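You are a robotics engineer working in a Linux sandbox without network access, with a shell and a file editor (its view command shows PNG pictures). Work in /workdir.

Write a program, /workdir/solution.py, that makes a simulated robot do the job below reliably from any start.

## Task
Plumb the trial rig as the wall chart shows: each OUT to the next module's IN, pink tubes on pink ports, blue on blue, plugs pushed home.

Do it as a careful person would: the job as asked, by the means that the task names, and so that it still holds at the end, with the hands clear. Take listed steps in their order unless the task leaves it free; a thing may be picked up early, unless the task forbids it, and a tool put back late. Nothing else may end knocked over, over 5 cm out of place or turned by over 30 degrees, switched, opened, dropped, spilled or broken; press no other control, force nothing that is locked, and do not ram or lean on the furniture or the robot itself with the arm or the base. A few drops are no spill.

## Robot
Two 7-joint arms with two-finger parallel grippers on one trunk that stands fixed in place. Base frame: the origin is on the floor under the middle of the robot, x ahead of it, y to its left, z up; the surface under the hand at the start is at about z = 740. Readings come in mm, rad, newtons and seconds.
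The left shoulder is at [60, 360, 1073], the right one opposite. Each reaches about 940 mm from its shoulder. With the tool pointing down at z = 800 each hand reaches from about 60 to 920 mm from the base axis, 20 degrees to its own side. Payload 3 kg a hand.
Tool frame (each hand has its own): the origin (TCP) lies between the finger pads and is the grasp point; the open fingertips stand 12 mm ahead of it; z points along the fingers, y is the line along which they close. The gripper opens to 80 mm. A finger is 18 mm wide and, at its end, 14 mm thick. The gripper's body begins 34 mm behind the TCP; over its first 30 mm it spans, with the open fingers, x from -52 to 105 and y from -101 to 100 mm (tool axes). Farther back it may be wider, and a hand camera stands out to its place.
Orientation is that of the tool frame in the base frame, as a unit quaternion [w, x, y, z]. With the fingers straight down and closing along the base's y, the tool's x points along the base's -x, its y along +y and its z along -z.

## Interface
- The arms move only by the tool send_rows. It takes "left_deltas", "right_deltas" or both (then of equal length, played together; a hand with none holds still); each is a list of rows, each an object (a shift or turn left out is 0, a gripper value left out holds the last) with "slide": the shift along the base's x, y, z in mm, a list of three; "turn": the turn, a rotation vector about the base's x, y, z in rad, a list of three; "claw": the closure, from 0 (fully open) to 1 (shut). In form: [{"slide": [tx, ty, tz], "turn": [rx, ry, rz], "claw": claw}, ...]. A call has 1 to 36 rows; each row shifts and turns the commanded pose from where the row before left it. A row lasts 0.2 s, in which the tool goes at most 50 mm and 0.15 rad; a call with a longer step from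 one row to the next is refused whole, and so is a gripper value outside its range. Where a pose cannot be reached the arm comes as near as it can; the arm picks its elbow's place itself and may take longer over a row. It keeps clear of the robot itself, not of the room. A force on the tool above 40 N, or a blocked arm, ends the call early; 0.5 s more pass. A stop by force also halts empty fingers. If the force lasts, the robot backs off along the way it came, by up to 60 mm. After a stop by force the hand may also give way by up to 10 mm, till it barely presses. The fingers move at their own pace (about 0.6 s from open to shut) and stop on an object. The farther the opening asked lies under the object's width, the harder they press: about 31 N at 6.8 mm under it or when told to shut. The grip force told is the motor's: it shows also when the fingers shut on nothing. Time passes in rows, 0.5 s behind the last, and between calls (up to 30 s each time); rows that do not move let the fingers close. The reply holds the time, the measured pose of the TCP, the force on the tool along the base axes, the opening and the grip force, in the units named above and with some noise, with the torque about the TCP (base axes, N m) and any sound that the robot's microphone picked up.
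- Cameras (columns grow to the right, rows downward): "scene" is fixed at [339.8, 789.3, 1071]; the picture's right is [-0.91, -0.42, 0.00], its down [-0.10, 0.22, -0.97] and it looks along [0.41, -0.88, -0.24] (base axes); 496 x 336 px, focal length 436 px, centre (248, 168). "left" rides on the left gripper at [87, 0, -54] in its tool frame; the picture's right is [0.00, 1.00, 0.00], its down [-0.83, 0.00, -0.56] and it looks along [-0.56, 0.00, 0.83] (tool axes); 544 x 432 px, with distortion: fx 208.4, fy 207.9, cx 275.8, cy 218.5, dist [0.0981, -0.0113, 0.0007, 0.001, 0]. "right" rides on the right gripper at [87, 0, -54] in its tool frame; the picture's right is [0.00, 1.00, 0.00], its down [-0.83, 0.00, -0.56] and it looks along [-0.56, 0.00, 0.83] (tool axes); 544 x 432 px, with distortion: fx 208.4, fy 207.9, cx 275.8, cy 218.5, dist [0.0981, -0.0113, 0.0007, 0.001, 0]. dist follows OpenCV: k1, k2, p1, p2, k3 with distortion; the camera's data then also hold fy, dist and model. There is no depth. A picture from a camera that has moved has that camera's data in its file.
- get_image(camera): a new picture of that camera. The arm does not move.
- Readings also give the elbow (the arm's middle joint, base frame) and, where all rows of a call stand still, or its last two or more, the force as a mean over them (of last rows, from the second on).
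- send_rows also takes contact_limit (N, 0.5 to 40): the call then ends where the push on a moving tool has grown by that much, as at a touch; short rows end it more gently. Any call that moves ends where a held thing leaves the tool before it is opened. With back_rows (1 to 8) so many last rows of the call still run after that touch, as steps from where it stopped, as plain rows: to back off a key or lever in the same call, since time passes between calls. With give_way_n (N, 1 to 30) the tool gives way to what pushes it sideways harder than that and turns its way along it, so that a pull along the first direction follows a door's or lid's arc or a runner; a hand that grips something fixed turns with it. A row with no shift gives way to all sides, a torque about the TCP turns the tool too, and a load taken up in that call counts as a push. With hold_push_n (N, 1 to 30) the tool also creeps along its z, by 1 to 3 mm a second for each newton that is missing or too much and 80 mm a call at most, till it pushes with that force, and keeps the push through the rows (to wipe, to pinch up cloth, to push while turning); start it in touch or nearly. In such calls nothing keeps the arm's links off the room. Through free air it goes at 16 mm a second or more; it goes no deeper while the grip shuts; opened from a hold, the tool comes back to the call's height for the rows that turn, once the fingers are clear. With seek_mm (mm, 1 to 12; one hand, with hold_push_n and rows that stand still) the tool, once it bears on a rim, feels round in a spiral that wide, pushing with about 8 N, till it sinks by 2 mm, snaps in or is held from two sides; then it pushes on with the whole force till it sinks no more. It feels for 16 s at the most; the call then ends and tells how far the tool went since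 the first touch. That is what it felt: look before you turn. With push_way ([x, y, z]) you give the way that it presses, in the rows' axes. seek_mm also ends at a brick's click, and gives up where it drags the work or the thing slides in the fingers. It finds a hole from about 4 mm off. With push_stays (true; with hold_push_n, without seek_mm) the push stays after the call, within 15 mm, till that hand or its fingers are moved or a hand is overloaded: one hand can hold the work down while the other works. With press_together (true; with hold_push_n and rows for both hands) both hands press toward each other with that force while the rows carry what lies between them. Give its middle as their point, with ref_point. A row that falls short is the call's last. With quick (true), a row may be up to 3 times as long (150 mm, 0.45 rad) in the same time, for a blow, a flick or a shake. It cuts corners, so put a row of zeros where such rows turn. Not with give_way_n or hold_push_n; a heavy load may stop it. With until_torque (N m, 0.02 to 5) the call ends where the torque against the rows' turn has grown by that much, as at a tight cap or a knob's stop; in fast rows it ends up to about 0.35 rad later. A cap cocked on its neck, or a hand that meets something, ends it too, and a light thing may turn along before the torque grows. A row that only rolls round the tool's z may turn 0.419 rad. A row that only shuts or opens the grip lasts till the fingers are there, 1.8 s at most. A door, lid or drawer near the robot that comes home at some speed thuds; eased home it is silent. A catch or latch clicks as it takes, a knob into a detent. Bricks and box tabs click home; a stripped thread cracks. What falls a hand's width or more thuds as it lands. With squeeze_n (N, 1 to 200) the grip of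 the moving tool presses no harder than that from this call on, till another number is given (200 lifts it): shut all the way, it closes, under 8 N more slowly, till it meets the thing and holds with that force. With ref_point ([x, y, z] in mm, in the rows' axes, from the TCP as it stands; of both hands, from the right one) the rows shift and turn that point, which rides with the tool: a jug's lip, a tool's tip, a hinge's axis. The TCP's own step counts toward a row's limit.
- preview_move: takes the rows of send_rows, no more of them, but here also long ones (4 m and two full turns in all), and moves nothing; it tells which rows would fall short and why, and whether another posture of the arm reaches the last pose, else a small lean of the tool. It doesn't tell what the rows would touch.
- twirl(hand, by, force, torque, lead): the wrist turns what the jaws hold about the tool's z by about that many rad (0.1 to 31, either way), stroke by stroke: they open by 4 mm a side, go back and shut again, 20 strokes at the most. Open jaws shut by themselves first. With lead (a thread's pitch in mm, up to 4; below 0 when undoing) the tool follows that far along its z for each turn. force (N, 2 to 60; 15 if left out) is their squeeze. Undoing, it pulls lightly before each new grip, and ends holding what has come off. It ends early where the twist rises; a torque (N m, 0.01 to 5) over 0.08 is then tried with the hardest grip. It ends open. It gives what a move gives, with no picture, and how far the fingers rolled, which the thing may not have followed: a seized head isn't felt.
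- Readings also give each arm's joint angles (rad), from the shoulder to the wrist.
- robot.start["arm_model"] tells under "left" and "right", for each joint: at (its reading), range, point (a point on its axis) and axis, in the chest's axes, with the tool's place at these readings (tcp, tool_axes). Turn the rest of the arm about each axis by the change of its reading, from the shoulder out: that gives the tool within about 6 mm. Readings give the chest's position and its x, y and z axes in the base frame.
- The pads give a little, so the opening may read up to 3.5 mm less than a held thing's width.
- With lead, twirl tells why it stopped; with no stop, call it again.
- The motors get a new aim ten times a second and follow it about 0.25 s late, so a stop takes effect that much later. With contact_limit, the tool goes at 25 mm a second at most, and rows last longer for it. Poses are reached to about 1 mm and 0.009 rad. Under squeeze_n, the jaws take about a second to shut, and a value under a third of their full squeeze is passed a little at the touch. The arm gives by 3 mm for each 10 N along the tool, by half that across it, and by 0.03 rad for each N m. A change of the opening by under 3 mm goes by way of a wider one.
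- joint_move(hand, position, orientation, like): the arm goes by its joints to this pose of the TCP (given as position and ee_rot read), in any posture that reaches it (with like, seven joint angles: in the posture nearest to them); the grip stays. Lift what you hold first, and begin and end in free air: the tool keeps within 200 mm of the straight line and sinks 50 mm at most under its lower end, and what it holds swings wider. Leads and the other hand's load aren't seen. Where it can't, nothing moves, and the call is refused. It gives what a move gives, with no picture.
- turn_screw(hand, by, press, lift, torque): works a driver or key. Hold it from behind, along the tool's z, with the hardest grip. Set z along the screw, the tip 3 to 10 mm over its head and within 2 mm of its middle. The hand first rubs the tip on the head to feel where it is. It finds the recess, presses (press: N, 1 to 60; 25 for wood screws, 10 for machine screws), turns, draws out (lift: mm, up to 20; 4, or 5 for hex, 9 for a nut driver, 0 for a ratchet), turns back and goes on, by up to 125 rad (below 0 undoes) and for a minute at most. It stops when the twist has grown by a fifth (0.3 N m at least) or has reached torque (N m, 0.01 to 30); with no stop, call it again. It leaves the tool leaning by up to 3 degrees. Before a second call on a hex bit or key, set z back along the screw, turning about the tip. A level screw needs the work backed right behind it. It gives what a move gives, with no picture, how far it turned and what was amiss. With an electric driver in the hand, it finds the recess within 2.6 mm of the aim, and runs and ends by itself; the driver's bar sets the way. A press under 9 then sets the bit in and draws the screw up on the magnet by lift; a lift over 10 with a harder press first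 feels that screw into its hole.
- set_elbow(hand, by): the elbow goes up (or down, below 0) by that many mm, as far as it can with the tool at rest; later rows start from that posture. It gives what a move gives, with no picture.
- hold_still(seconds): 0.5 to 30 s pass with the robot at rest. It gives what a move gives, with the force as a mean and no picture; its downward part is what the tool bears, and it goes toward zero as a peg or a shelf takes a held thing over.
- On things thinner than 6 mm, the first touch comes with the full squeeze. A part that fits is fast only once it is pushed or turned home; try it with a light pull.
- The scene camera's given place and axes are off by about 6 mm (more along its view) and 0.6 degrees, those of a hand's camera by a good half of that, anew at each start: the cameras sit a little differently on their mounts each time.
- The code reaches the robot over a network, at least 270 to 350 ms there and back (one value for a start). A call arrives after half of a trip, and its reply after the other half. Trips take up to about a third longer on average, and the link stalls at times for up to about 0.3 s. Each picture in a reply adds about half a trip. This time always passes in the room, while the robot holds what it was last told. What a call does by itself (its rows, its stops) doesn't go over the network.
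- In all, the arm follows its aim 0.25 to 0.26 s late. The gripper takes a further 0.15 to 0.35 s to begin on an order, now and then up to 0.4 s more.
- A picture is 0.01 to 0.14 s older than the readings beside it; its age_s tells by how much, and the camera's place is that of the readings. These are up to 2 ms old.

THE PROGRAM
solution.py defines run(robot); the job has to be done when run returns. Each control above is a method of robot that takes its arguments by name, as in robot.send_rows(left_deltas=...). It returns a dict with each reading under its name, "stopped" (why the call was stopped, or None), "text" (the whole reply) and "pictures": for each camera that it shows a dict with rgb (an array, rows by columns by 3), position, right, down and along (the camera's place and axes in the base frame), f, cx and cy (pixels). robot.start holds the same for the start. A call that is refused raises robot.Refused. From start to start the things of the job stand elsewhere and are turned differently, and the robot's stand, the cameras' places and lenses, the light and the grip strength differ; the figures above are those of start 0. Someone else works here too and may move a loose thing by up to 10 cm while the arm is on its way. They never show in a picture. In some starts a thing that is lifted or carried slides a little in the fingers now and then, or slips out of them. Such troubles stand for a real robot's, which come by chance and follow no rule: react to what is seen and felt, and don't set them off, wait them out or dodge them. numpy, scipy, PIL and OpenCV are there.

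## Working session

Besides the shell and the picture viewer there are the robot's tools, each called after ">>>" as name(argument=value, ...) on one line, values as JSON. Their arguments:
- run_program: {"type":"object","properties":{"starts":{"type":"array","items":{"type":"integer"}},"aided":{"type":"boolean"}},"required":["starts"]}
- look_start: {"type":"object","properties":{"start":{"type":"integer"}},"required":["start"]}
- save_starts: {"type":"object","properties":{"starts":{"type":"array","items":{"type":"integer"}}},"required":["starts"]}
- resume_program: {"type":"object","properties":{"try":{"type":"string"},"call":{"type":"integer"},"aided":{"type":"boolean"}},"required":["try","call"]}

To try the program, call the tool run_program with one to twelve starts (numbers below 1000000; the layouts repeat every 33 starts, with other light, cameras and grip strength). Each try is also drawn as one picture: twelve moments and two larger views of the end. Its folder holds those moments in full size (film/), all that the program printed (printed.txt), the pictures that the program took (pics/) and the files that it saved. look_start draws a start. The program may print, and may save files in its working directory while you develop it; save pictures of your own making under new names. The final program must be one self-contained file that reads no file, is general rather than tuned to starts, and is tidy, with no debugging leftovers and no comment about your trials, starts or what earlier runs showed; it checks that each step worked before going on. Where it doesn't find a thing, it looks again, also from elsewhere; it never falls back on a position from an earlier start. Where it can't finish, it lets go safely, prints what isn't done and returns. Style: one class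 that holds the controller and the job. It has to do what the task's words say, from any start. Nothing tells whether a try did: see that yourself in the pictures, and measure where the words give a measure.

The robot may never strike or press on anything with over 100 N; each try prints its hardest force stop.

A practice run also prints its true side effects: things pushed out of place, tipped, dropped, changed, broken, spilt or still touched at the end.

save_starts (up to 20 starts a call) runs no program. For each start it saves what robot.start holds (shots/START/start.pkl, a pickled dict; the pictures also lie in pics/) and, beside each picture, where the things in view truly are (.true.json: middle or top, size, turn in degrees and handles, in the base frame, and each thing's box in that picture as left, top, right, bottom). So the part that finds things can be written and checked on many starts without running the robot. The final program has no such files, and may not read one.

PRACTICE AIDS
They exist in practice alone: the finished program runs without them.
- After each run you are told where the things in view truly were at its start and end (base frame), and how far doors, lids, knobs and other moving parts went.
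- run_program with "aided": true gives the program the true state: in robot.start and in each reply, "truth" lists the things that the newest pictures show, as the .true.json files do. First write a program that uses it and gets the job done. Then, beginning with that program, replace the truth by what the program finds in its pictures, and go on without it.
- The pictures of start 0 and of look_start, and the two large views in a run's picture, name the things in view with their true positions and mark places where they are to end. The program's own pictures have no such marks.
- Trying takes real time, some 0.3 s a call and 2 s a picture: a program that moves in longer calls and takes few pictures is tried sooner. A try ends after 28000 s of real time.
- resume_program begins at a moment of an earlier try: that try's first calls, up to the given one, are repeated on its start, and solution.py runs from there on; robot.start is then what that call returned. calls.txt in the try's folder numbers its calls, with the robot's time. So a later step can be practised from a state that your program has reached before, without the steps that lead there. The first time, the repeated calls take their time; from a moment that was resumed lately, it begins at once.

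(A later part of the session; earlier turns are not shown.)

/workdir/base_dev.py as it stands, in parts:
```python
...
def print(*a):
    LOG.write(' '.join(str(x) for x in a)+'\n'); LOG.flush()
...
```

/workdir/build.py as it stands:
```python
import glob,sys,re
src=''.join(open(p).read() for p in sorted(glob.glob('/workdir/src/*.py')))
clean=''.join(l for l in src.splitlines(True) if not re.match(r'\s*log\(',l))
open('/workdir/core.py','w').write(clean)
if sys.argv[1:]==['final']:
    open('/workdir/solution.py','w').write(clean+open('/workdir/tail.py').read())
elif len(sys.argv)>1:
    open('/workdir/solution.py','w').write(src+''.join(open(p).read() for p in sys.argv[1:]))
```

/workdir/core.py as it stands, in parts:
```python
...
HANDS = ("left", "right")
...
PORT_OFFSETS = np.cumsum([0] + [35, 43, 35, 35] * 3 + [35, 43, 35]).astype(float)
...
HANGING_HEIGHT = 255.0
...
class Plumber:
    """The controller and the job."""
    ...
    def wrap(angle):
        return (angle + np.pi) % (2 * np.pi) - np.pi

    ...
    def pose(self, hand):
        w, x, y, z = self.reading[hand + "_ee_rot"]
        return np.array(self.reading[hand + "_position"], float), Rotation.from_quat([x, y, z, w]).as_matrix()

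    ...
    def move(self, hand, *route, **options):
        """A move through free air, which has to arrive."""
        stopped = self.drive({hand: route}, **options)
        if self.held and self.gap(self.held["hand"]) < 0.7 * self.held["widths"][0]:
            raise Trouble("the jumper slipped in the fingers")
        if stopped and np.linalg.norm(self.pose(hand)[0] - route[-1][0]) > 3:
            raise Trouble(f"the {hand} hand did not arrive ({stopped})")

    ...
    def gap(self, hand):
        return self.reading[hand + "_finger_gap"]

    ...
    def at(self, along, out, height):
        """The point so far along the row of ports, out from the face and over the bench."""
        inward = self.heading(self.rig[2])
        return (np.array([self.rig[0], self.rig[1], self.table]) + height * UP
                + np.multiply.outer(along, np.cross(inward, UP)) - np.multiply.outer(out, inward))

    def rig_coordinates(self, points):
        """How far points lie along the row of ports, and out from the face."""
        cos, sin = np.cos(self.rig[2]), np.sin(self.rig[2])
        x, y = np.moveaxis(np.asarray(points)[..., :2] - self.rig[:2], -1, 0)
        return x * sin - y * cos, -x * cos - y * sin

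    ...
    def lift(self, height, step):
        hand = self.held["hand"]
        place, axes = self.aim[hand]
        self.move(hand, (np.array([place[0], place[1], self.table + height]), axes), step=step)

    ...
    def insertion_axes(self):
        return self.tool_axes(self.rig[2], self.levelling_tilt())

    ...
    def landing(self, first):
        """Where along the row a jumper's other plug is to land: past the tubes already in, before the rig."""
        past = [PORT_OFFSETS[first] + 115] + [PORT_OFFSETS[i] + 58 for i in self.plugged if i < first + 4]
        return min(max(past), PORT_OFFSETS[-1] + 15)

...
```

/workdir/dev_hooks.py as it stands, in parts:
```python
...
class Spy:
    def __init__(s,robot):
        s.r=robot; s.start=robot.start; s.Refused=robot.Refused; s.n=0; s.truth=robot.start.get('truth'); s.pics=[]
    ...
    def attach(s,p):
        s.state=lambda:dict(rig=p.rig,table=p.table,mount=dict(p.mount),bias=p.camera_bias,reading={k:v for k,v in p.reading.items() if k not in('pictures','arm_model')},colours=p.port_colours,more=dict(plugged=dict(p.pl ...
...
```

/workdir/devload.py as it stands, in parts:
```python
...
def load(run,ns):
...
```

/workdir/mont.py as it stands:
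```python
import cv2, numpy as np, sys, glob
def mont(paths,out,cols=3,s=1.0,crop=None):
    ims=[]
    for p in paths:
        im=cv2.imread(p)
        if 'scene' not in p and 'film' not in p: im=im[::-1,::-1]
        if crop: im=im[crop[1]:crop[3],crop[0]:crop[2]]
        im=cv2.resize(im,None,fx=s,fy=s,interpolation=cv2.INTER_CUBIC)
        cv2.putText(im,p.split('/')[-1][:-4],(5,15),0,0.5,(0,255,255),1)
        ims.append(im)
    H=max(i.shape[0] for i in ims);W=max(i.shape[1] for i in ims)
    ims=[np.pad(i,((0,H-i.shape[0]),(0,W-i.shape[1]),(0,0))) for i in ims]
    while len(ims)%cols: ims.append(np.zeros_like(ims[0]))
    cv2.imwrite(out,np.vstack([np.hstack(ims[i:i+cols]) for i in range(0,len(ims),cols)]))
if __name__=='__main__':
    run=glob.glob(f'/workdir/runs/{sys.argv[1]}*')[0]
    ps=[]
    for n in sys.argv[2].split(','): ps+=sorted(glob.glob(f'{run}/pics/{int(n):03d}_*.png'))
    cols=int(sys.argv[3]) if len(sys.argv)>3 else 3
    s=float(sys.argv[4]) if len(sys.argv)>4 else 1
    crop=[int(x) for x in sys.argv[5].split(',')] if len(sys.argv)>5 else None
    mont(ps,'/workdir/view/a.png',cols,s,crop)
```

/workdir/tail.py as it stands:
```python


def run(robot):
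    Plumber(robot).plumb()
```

View /workdir/view/a.png

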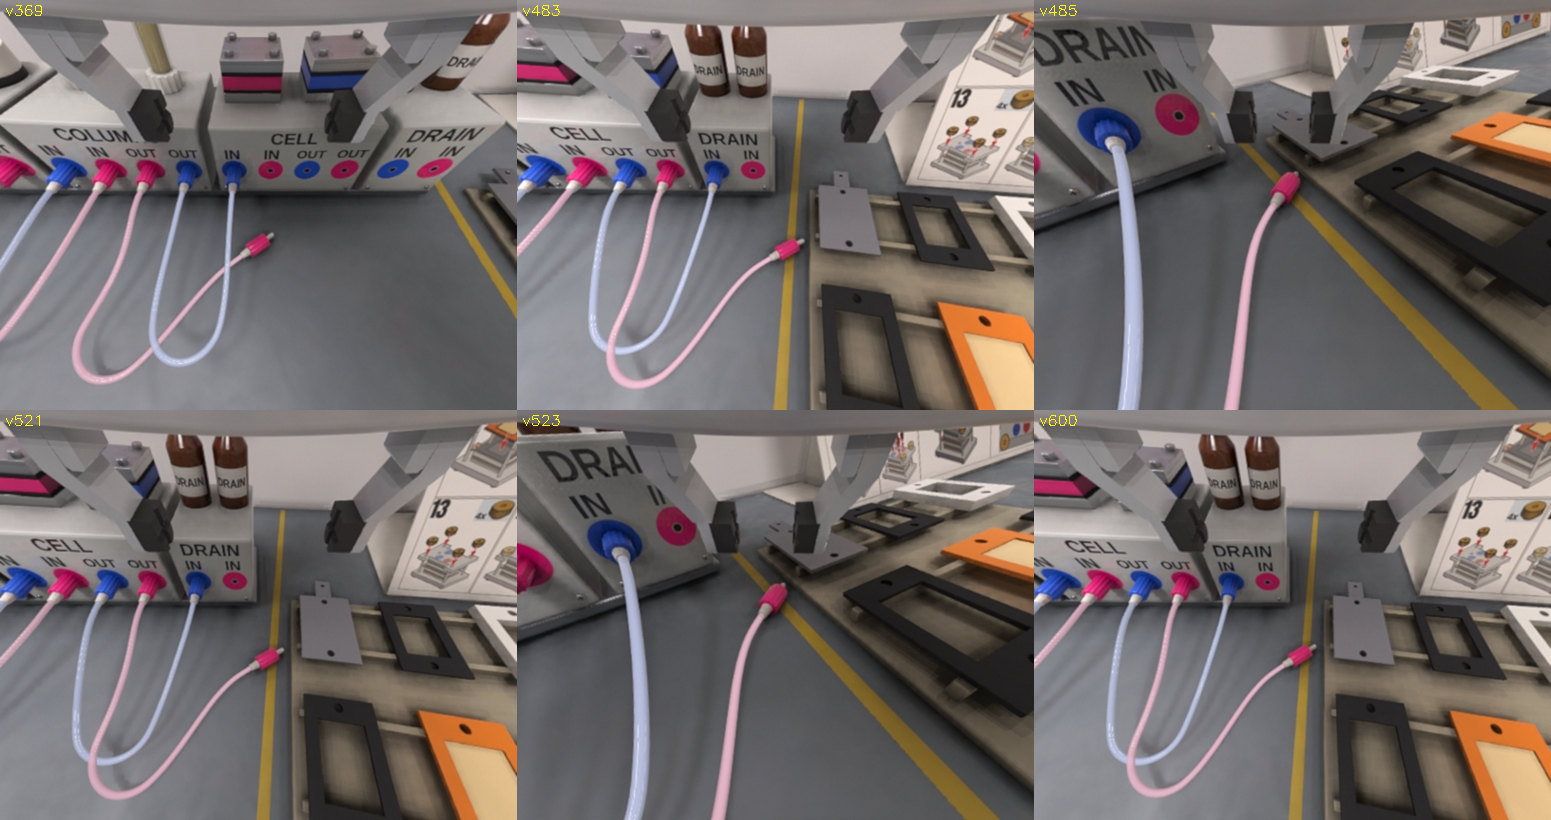

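```bash
cd /workdir && python3 - <<'E'
from mont import mont
ps=[f'runs/017_start25/v{n}.png' for n in (348,350,357,408)]+[f'runs/017_start22/v{n}.png' for n in (431,433,463,472)]
mont(ps,'view/a.png',4,0.75)
E
grep -B1 ADOPT runs/017_start*/log.txt | grep held | cut -c10-170
```

```text
start15/log.txt-   held [-5.9  0.  10.9] -> [-6.4  0.   9. ] pitch 0.16 2.81 0.94 []
start17/log.txt-   held [-4.8  0.   9.7] -> [-6.  -0.   6.5] pitch -0.14 -0.91 0.89 []
start18/log.txt-   held [-4.6  0.  10.1] -> [-4.8 -0.   8.4] pitch -0.15 3.3 0.95 ['true [-4.9  0.1  9.6] tilt 92']
start20/log.txt-   held [-4.2  0.  10.9] -> [-4.5 -0.   9.1] pitch 0.15 3.2 0.95 ['true [-5.3 -0.4 10.8] tilt 92']
start22/log.txt-   held [-3.9 -0.  10.7] -> [-4.1 -0.   9.5] pitch -0.27 4.04 0.95 ['true [-5.7 -0.8 11.7] tilt 91']
start22/log.txt-   held [-2.1  0.  11.5] -> [-4.5 -0.   5.3] pitch 0.21 37.57 0.85 ['true [-4.   0.1 13.4] tilt 88']
start22/log.txt-   held [-1.6  0.  11.3] -> [-2.4  0.  10.3] pitch -0.05 4.04 0.92 ['true [-5.5  0.7 13.5] tilt 91']
start23/log.txt-   held [-5.1  0.  11.2] -> [-5.6  0.   8.9] pitch 0.23 2.6 0.94 ['true [-6.4  0.2 10.7] tilt 91']
start24/log.txt-   held [-4.9  0.  11.1] -> [-5.4  0.   9.2] pitch 0.17 1.73 0.95 []
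start25/log.txt-   held [-2.9 -0.  12.2] -> [-3.5  0.   9.1] pitch 0.04 11.05 0.95 ['true [-4.6  0.3 10.2] tilt 101']
start25/log.txt-   held [-3.2 -0.  11.5] -> [-4.  -0.   8.1] pitch -0.06 9.29 0.95 ['true [-5.1 -0.2 10.2] tilt 100']
start25/log.txt-   held [-2.2 -0.  11.5] -> [-2.7  0.   9.1] pitch 0.14 9.15 0.96 ['true [-2.5 -0.2 10. ] tilt 98']
start25/log.txt-   held [-3.8 -0.  12.2] -> [-4.2 -0.   9.5] pitch 0.46 10.32 0.96 ['true [-3.7 -0.5  9.9] tilt 99']
```

View /workdir/view/a.png

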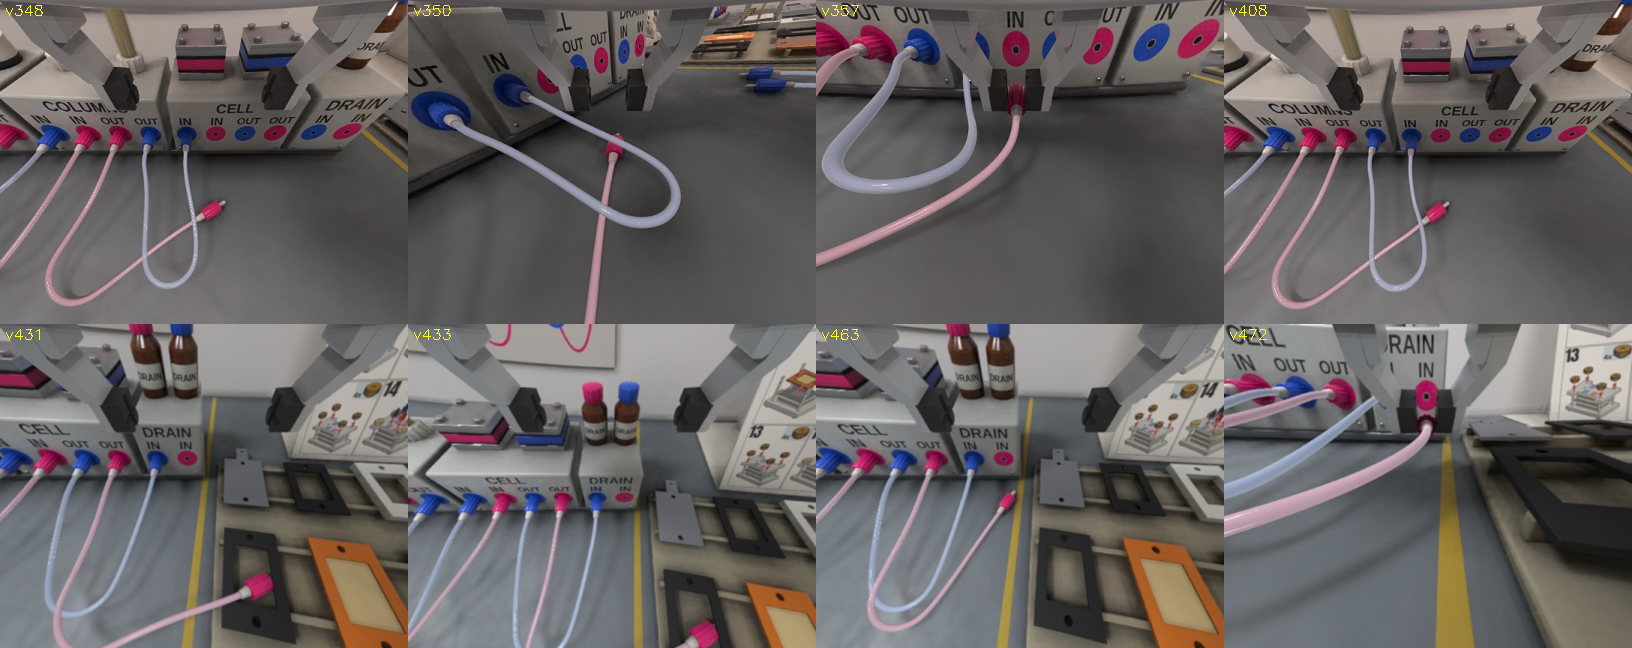

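```bash
cd /workdir
sed -n '/#466 /,/#480 /p' runs/017_start21/log.txt | cut -c1-100; sed -n 470,474p runs/017_start21/calls.txt
cat > mkstate.py <<'E'
import sys,glob,pickle,numpy as np
d=glob.glob(f'/workdir/runs/{sys.argv[1]}')[0]
f=sorted(glob.glob(d+'/v*.pkl'))[-1] if len(sys.argv)<3 else f'{d}/v{int(sys.argv[2]):03d}.pkl'
st=pickle.load(open(f,'rb'))[2]
keep=dict(rig=st['rig'],table=st['table'],port_colours=st['colours'],mount=st['mount'],camera_bias=st['bias'],**st['more'])
open('/workdir/dev_state.py','w').write(f'''
def resumed(robot):
    spy=Spy(robot); p=Plumber.__new__(Plumber); p.robot=spy
    p.reading=spy.hold_still(seconds=0.5)
    st=dict(p.reading); st['pictures']={{h:{{'position':[0,0,0]}} for h in HANDS}}; spy.start=st
    st['left_joint angles']=[0.138, 0.049, 0.082, 2.019, -0.005, 1.073, 0.223]; st['right_joint angles']=[0.096, -0.192, 0.063, 2.135, 0.012, 1.199, 0.152]
    p.__init__(spy); spy.attach(p)
    p.__dict__.update(_pickle.loads({pickle.dumps(keep)!r}))
    return spy,p
''')
E
python3 mkstate.py 017_start21 476
cat > exp6.py <<'E'
def run(robot):
    spy,p=resumed(robot)
    hand='right'; first=13; along=PORT_OFFSETS[first]
    print(p.pose(hand)[0],p.gap(hand))
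    def show(tag):
        r=robot.get_image(camera='scene'); T=r['truth']; T=T if isinstance(T,list) else T['things']
        P=[t for t in T if 'pink luer' in t['name'] and abs(t['centre'][2]-785)+0*1>-1][:2]
        a,o=p.rig_coordinates(p.pose(hand)[0])
        t=max(P,key=lambda t:np.linalg.norm(np.array(t['centre'])-p.pose(hand)[0]))
        ta,to=p.rig_coordinates(np.array(t['centre']))
        print(tag,'hand %.0f %.0f %.0f'%(a-along,o,p.pose(hand)[0][2]-740),'| trail %.0f %.0f %.0f yaw %.0f tilt %.0f'%(ta-along,to,t['centre'][2]-740,p.wrap(np.radians(t['yaw']+90)-p.rig[2])*57.3,t.get('tilt',0)))
    p.lift(HANGING_HEIGHT,step=30); axes=p.insertion_axes()
    over=p.landing(first)-25
    p.move(hand,(p.at(over,90,245),axes))
    for k in range(6): show('hang')
    for st in ((over,85,225),(over,80,205),(over,75,185),(over,70,170),(over-7,68,147),(over-14,66,123),(over-20,65,100),(along+30,68,75),(along,70,75),(along,75,39),(along,45,52),(along,28,52)):
        p.move(hand,(p.at(*st),axes),step=25); show('st')
E
python3 build.py dev_hooks.py dev_state.py exp6.py
```

```text
  #466 t971 r [480.5, -169.7, 794.6] F[-0.6, -0.1, 0.3] g18.4
  #467 img right
   plug (pink a331 o293 h6 yaw-22 p-0 m0.89) err [-0.3 -0.   0.7] -0 tilt/roll [-13.1   0. ] gap 18.
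  #468 t974 r [481.3, -168.8, 768.8] F[0.0, -0.7, -1.2] g18.4
  #469 t977 r [481.9, -168.9, 754.3] F[1.3, 0.0, 0.4] g18.4 stopped in row 9 (right hand): the force
   touch [0.5 0.4 0.1] True
  #470 t978 r [482.1, -170.1, 754.2] F[1.1, -0.3, 0.1] g18.4
   eased [ 0.7 -0.8  0. ]
  #471 t979 r [481.9, -170.1, 755.0] F[0.7, -0.4, 0.7] g10.9
   gap 10.9
  #472 t982 r [482.0, -169.3, 995.2] F[0.2, -0.5, -1.2] g10.9
  #473 t985 r [714.8, -361.3, 983.3] F[-1.1, 0.2, -0.3] g10.9
  #474 t990 r [724.9, -293.6, 816.3] F[0.3, -0.6, -0.4] g10.9
  #475 t991 r [721.6, -292.4, 778.5] F[-1.0, 0.7, -0.6] g10.9
  #476 img right
   held [-3.8  0.   9.5] -> [-3.5  0.   8.8] pitch 0.15 1.66 0.96 ['true [-3.3 -0.3  9.5] tilt 90']
  #477 t993 r [760.6, -288.5, 794.5] F[0.1, 0.3, -0.5] g10.9
  #478 t994 r [768.1, -286.8, 794.7] F[0.3, 1.1, 0.1] g10.9
  #479 t998 r [780.6, -285.6, 794.2] F[-2.6, -0.7, -0.2] g10.9 the right tool went since the first t
   insert 13 [ 9.  -0.1 -0.3] heard: snap
  #480 t1000 r [780.7, -285.6, 794.3] F[0.3, 0.5, 0.9] g18.9
470 977.6 s send_rows
471 979.3 s send_rows
472 982.5 s send_rows
473 985.3 s send_rows
474 989.5 s send_rows
```

>>> resume_program(try="017_start21", call=471, aided=true)

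```text
start 21: the program crashed; ended at 1023 s after 2 calls; force stops 4, the hardest at 40 N; side effects: none; picture: runs/018_start21/film.png
truly, at the start (base frame, mm): pink jumper tube middle [622.0, 295.0, 743.0]; pink luer plug middle [703.0, 271.0, 746.0], turned -129.0 degrees; pink luer plug middle [678.0, 241.0, 746.0], turned -129.0 degrees; blue jumper tube middle [606.0, 128.0, 745.0]; blue luer plug middle [681.0, 162.0, 746.0], turned -79.0 degrees; blue luer plug middle [687.0, 124.0, 747.0], turned -79.0 degrees; pink jumper tube middle [593.0, 80.0, 744.0]; pink luer plug middle [674.0, 81.0, 746.0], turned -103.0 degrees; pink luer plug middle [667.0, 45.0, 746.0], turned -101.0 degrees; blue jumper tube middle [586.0, -18.0, 743.0]; blue luer plug middle [665.0, 1.0, 746.0], turned -90.0 degrees; blue luer plug middle [665.0, -38.0, 746.0], turned -90.0 degrees; pink jumper tube middle [582.0, -75.0, 743.0]; pink luer plug middle [663.0, -82.0, 746.0], turned -109.0 degrees; pink luer plug middle [651.0, -119.0, 746.0], turned -109.0 degrees; blue jumper tube middle [556.0, -136.0, 743.0]
truly, at the end (base frame, mm): pink jumper tube middle [404.0, -177.0, 743.0]; pink luer plug middle [487.0, -152.0, 746.0], turned -95.0 degrees; pink luer plug middle [476.0, -215.0, 746.0], turned -110.0 degrees; blue jumper tube middle [603.0, 132.0, 745.0]; blue luer plug middle [678.0, 162.0, 746.0], turned -81.0 degrees; blue luer plug middle [684.0, 127.0, 747.0], turned -82.0 degrees; pink jumper tube middle [592.0, 87.0, 745.0]; pink luer plug middle [672.0, 88.0, 746.0], turned -102.0 degrees; pink luer plug middle [668.0, 54.0, 746.0], turned -101.0 degrees; blue jumper tube middle [639.0, 129.0, 761.0]; blue luer plug middle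 [735.0, 156.0, 785.0], turned -83.0 degrees; blue luer plug middle [662.0, 31.0, 747.0], turned -152.0 degrees; pink jumper tube middle [680.0, -38.0, 774.0]; pink luer plug middle [752.0, 9.0, 785.0], turned -83.0 degrees; pink luer plug middle [761.0, -68.0, 785.0], turned -84.0 degrees; blue jumper tube middle [710.0, -297.0, 775.0]
[ 482.6 -169.   766.5] 0.0
Traceback (most recent call last):
  File "solution.py", line 1068, in run
    p.lift(HANGING_HEIGHT,step=30); axes=p.insertion_axes()
    ~~~~~~^^^^^^^^^^^^^^^^^^^^^^^^
  File "solution.py", line 644, in lift
    self.move(hand, (np.array([place[0], place[1], self.table + height]), axes), step=step)
    ~~~~~~~~~^^^^^^^^^^^^^^^^^^^^^^^^^^^^^^^^^^^^^^^^^^^^^^^^^^^^^^^^^^^^^^^^^^^^^^^^^^^^^^
  File "solution.py", line 181, in move
    raise Trouble("the jumper slipped in the fingers")
<run_path>.Trouble: the jumper slipped in the fingers
```

```bash
cd /workdir && ls && wc -l src/*.py && cat src/a_head.py src/b_geo.py src/b_move.py
```

```text
base_dev.py
build.py
common.py
core.py
dbg.py
dev_hooks.py
dev_run.py
dev_state.py
devload.py
exp1.py
exp2.py
exp3.py
exp4.py
exp5.py
exp6.py
last.sh
log.txt
mkstate.py
mont.py
pics
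rigs.pkl
runs
shots
solution.py
src
src_v1
src_v2
st1.py
st2.py
st3.py
start0
summ.sh
sv.py
t1.py
t2.py
t3.py
t4.py
t5.py
t6.py
tail.py
tools_view.py
view
vm.py
   88 src/a_head.py
   33 src/b_geo.py
   97 src/b_move.py
  173 src/c_vision.py
  197 src/d_plugs.py
  192 src/e_grasp.py
  227 src/f_job.py
 1007 total
"""Plumbs the trial rig: each OUT to the next module's IN, colour on colour."""

from contextlib import suppress
from itertools import product

import cv2
import numpy as np
from scipy import ndimage
from scipy.optimize import least_squares
from scipy.spatial.distance import cdist
from scipy.spatial.transform import Rotation

HANDS = ("left", "right")
COLOURS = ("pink", "blue")
UP = np.array([0.0, 0.0, 1.0])

# The rig (mm): its ports stand in one row on the upright front face.
PORT_OFFSETS = np.cumsum([0] + [35, 43, 35, 35] * 3 + [35, 43, 35]).astype(float)
PORT_HEIGHT = 45.3
PORT_RADIUS = 12.0
RIG_HEIGHT = 89.0
RIG_FITTINGS = (35.0, 180.0)
RIG_OVERHANG = 22.0

# A jumper (mm): outlines are (place along the plug from the barrel's middle, radius).
BARREL = ((10.0, 6.3), (-10.0, 6.3))
NECK = ((-10.0, 3.5), (-18.0, 2.5), (-26.0, 2.0))
PLUG_RADIUS = 6.2
PLUG_TIP = 18.5
PLUG_TAIL = 18.0
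PLUG_HOME = 9.6
PLUG_PROUD = 11.5
PLUG_WIDTHS = (10.0, 12.5)
TUBE_WIDTHS = (1.2, 5.0)
TUBE_LENGTH = 255.0
RING = np.linspace(0, 2 * np.pi, 16, endpoint=False)

# The stretch of bench that is mapped (mm, base frame).
MAP_CORNER = np.array([270.0, -520.0])
MAP_SIZE = (620, 1040)

# The hand (mm, tool axes).
CAMERA_MOUNT = np.array([86.56, 0.0, -54.39])
FINGERTIPS_IN_CAMERA = np.array([0.0, 26.8, 98.5])
HAND_BOXES = (((-9, 9), (-28, 28), (-34, 12)), ((-18, 18), (-101, 101), (-100, -34)),
              ((-52, -18), (-21, 21), (-82, -40)), ((18, 105), (-25, 25), (-90, -47)),
              ((-50, 50), (-50, 50), (-220, -100)))
HAND_POINTS = np.vstack([np.stack(np.meshgrid(*(np.linspace(*span, 9) for span in box)), -1).reshape(-1, 3)
                         for box in HAND_BOXES])

# Ways of working (mm, rad, s).
GRIP_BEHIND = 6.5
GRIP_TILTS = (0.23, 0.35, 0.45)
HANGING_HEIGHT = 255.0
CARRY_HEIGHT = 53.0
WORKING_DEPTH = 190.0
PARKING_X = 400.0
CROSS_REACH = 220.0
SURVEYS = ((185, 165), (150, 260), (220, 215))
TIME_ALLOWED = 6000.0


class Trouble(Exception):
    """A step did not work out."""


class Plumber:
    """The controller and the job."""

    def __init__(self, robot):
        self.robot = robot
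        self.reading = robot.start
        self.aim = {hand: self.pose(hand) for hand in HANDS}
        self.mount = {hand: np.zeros(6) for hand in HANDS}
        self.camera_bias = {}
        for hand in HANDS:
            place, axes = self.pose(hand)
            given = np.asarray(robot.start["pictures"][hand]["position"], float)
            self.camera_bias[hand] = given - place - axes @ CAMERA_MOUNT
        self.heard = ""
        self.rig = np.array([770.0, PORT_OFFSETS[-1] / 2, 0.0])
        self.table = 740.0
        self.port_colours = []
        self.plugged = {}  # port -> how far out from the face the middle of its plug stands
        self.held = None
        self.misses = []  # places where a grip has failed
        self.variant = 0

    # ------------------------------------------------------------------ geometry

    @staticmethod
    def heading(yaw, pitch=0.0):
        return np.array([np.cos(yaw) * np.cos(pitch), np.sin(yaw) * np.cos(pitch), np.sin(pitch)])

    @staticmethod
    def wrap(angle):
        return (angle + np.pi) % (2 * np.pi) - np.pi

    @staticmethod
    def tool_axes(yaw, tilt, roll=0.0):
        """Fingers down and leaning forward by tilt, with the camera behind them."""
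        return Rotation.from_euler("ZXY", [yaw, roll, -tilt]).as_matrix() @ np.diag([-1.0, 1.0, -1.0])

    @staticmethod
    def patch(centre, yaw, lengthwise, crosswise):
        """A grid of points (x, y) round a centre, along and across a heading."""
        offsets = np.stack(np.meshgrid(lengthwise, crosswise), axis=-1).reshape(-1, 2)
        return centre[:2] + offsets @ np.array([[np.cos(yaw), np.sin(yaw)], [-np.sin(yaw), np.cos(yaw)]])

    @staticmethod
    def hand_for(point):
        return "left" if point[1] > 0 else "right"

    @staticmethod
    def reaches(hand, y):
        return (y if hand == "left" else -y) > -CROSS_REACH

    def pose(self, hand):
        w, x, y, z = self.reading[hand + "_ee_rot"]
        return np.array(self.reading[hand + "_position"], float), Rotation.from_quat([x, y, z, w]).as_matrix()

    # ------------------------------------------------------------------ moving

    def rows_to(self, hand, route, step, turn):
        """Rows that take the hand's aim through the route's (place, axes), easing in and out."""
        rows = []
        for place, axes in route:
            shift = place - self.aim[hand][0]
            spin = Rotation.from_matrix(axes @ self.aim[hand][1].T).as_rotvec()
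            need = max(np.linalg.norm(shift) / step, np.linalg.norm(spin) / turn, 1e-3)
            shares = np.ones(int(np.ceil(need)))
            if len(shares) > 2:
                shares = np.concatenate([[0.4], shares, [0.6, 0.25]])
            rows += [{"slide": (shift * s).tolist(), "turn": (spin * s).tolist()} for s in shares / shares.sum()]
            self.aim[hand] = (np.array(place, float), axes)
        return rows

    def send(self, **call):
        self.reading = self.robot.send_rows(**call)
        self.heard += "".join(t for t in self.reading["text"].splitlines() if t.startswith("heard"))

    def drive(self, routes, gap=None, step=45.0, turn=0.14, **options):
        """Moves the hands along their routes; tells why the robot stopped early, if it did."""
        rows = {hand: self.rows_to(hand, route, step, turn) for hand, route in routes.items()}
        length = max(len(r) for r in rows.values())
        for hand in rows:
            rows[hand] += [{} for _ in range(length - len(rows[hand]))]
            if gap is not None:
                rows[hand][0]["claw"] = 1 - gap / 80
        for first in range(0, length, 36):
            batch = {hand + "_deltas": r[first:first + 36] for hand, r in rows.items()}
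            self.send(**batch, **options)
            if self.reading["stopped"]:
                break
        stopped = self.reading["stopped"]
        if not stopped and "out of reach" in self.reading["text"]:
            stopped = "out of reach"
        for hand in routes:
            self.track(hand, 1.0 if stopped else 0.6)
        return stopped

    def track(self, hand, share):
        """Draws the hand's aim toward its measured pose, so that the next move makes up the error."""
        (place, axes), (true_place, true_axes) = self.aim[hand], self.pose(hand)
        spin = Rotation.from_rotvec(share * Rotation.from_matrix(true_axes @ axes.T).as_rotvec())
        self.aim[hand] = place + share * (true_place - place), spin.as_matrix() @ axes

    def reset_posture(self, hand):
        """Brings the arm back to its first posture, from which it drifts over many moves."""
        place, axes = self.aim[hand]
        orientation = np.roll(Rotation.from_matrix(axes).as_quat(), 1)
        with suppress(self.robot.Refused):
            self.reading = self.robot.joint_move(hand=hand, position=place.tolist(), orientation=orientation.tolist(),
                                                 like=list(self.robot.start[hand + "_joint angles"]))
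            self.track(hand, 1.0 if self.reading["stopped"] else 0.6)

    def move(self, hand, *route, **options):
        """A move through free air, which has to arrive."""
        stopped = self.drive({hand: route}, **options)
        if self.held and self.gap(self.held["hand"]) < 0.7 * self.held["widths"][0]:
            raise Trouble("the jumper slipped in the fingers")
        if stopped and np.linalg.norm(self.pose(hand)[0] - route[-1][0]) > 3:
            raise Trouble(f"the {hand} hand did not arrive ({stopped})")

    def set_gap(self, hand, gap):
        """Opens or shuts the fingers, and tells how far apart they end."""
        self.send(**{hand + "_deltas": [{"claw": 1 - gap / 80}, {}]})
        return self.gap(hand)

    def grip(self, hand, widths):
        """Shuts the fingers on a thing whose width has to lie within these."""
        gap = self.set_gap(hand, 0)
        if self.reading["stopped"]:
            self.track(hand, 1.0)
            gap = self.set_gap(hand, 0)
        log('   gap', gap)
        if not widths[0] < gap < widths[1]:
            self.set_gap(hand, 20)
            raise Trouble("the fingers did not get a proper hold")

    def gap(self, hand):
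        return self.reading[hand + "_finger_gap"]

    def look(self, hand):
        return self.make_view(hand, self.robot.get_image(camera=hand)["pictures"][hand])

    def viewpoint(self, along, out, height, tilt, yaw=0.0):
        """The hand's pose that puts its camera at this place before the rig."""
        axes = self.tool_axes(self.rig[2] + yaw, tilt)
        return self.at(along, out, height) - axes @ CAMERA_MOUNT, axes

    def look_with_both(self, out, height, tilt, yaw=0.0, spread=160.0):
        """One view from each hand, from either side of the rig's middle."""
        middle = PORT_OFFSETS[-1] / 2
        self.drive({hand: [self.viewpoint(middle + side * spread, out, height, tilt, side * yaw)]
                    for hand, side in zip(HANDS, (-1, 1))}, gap=80)
        return [self.look(hand) for hand in HANDS]
```

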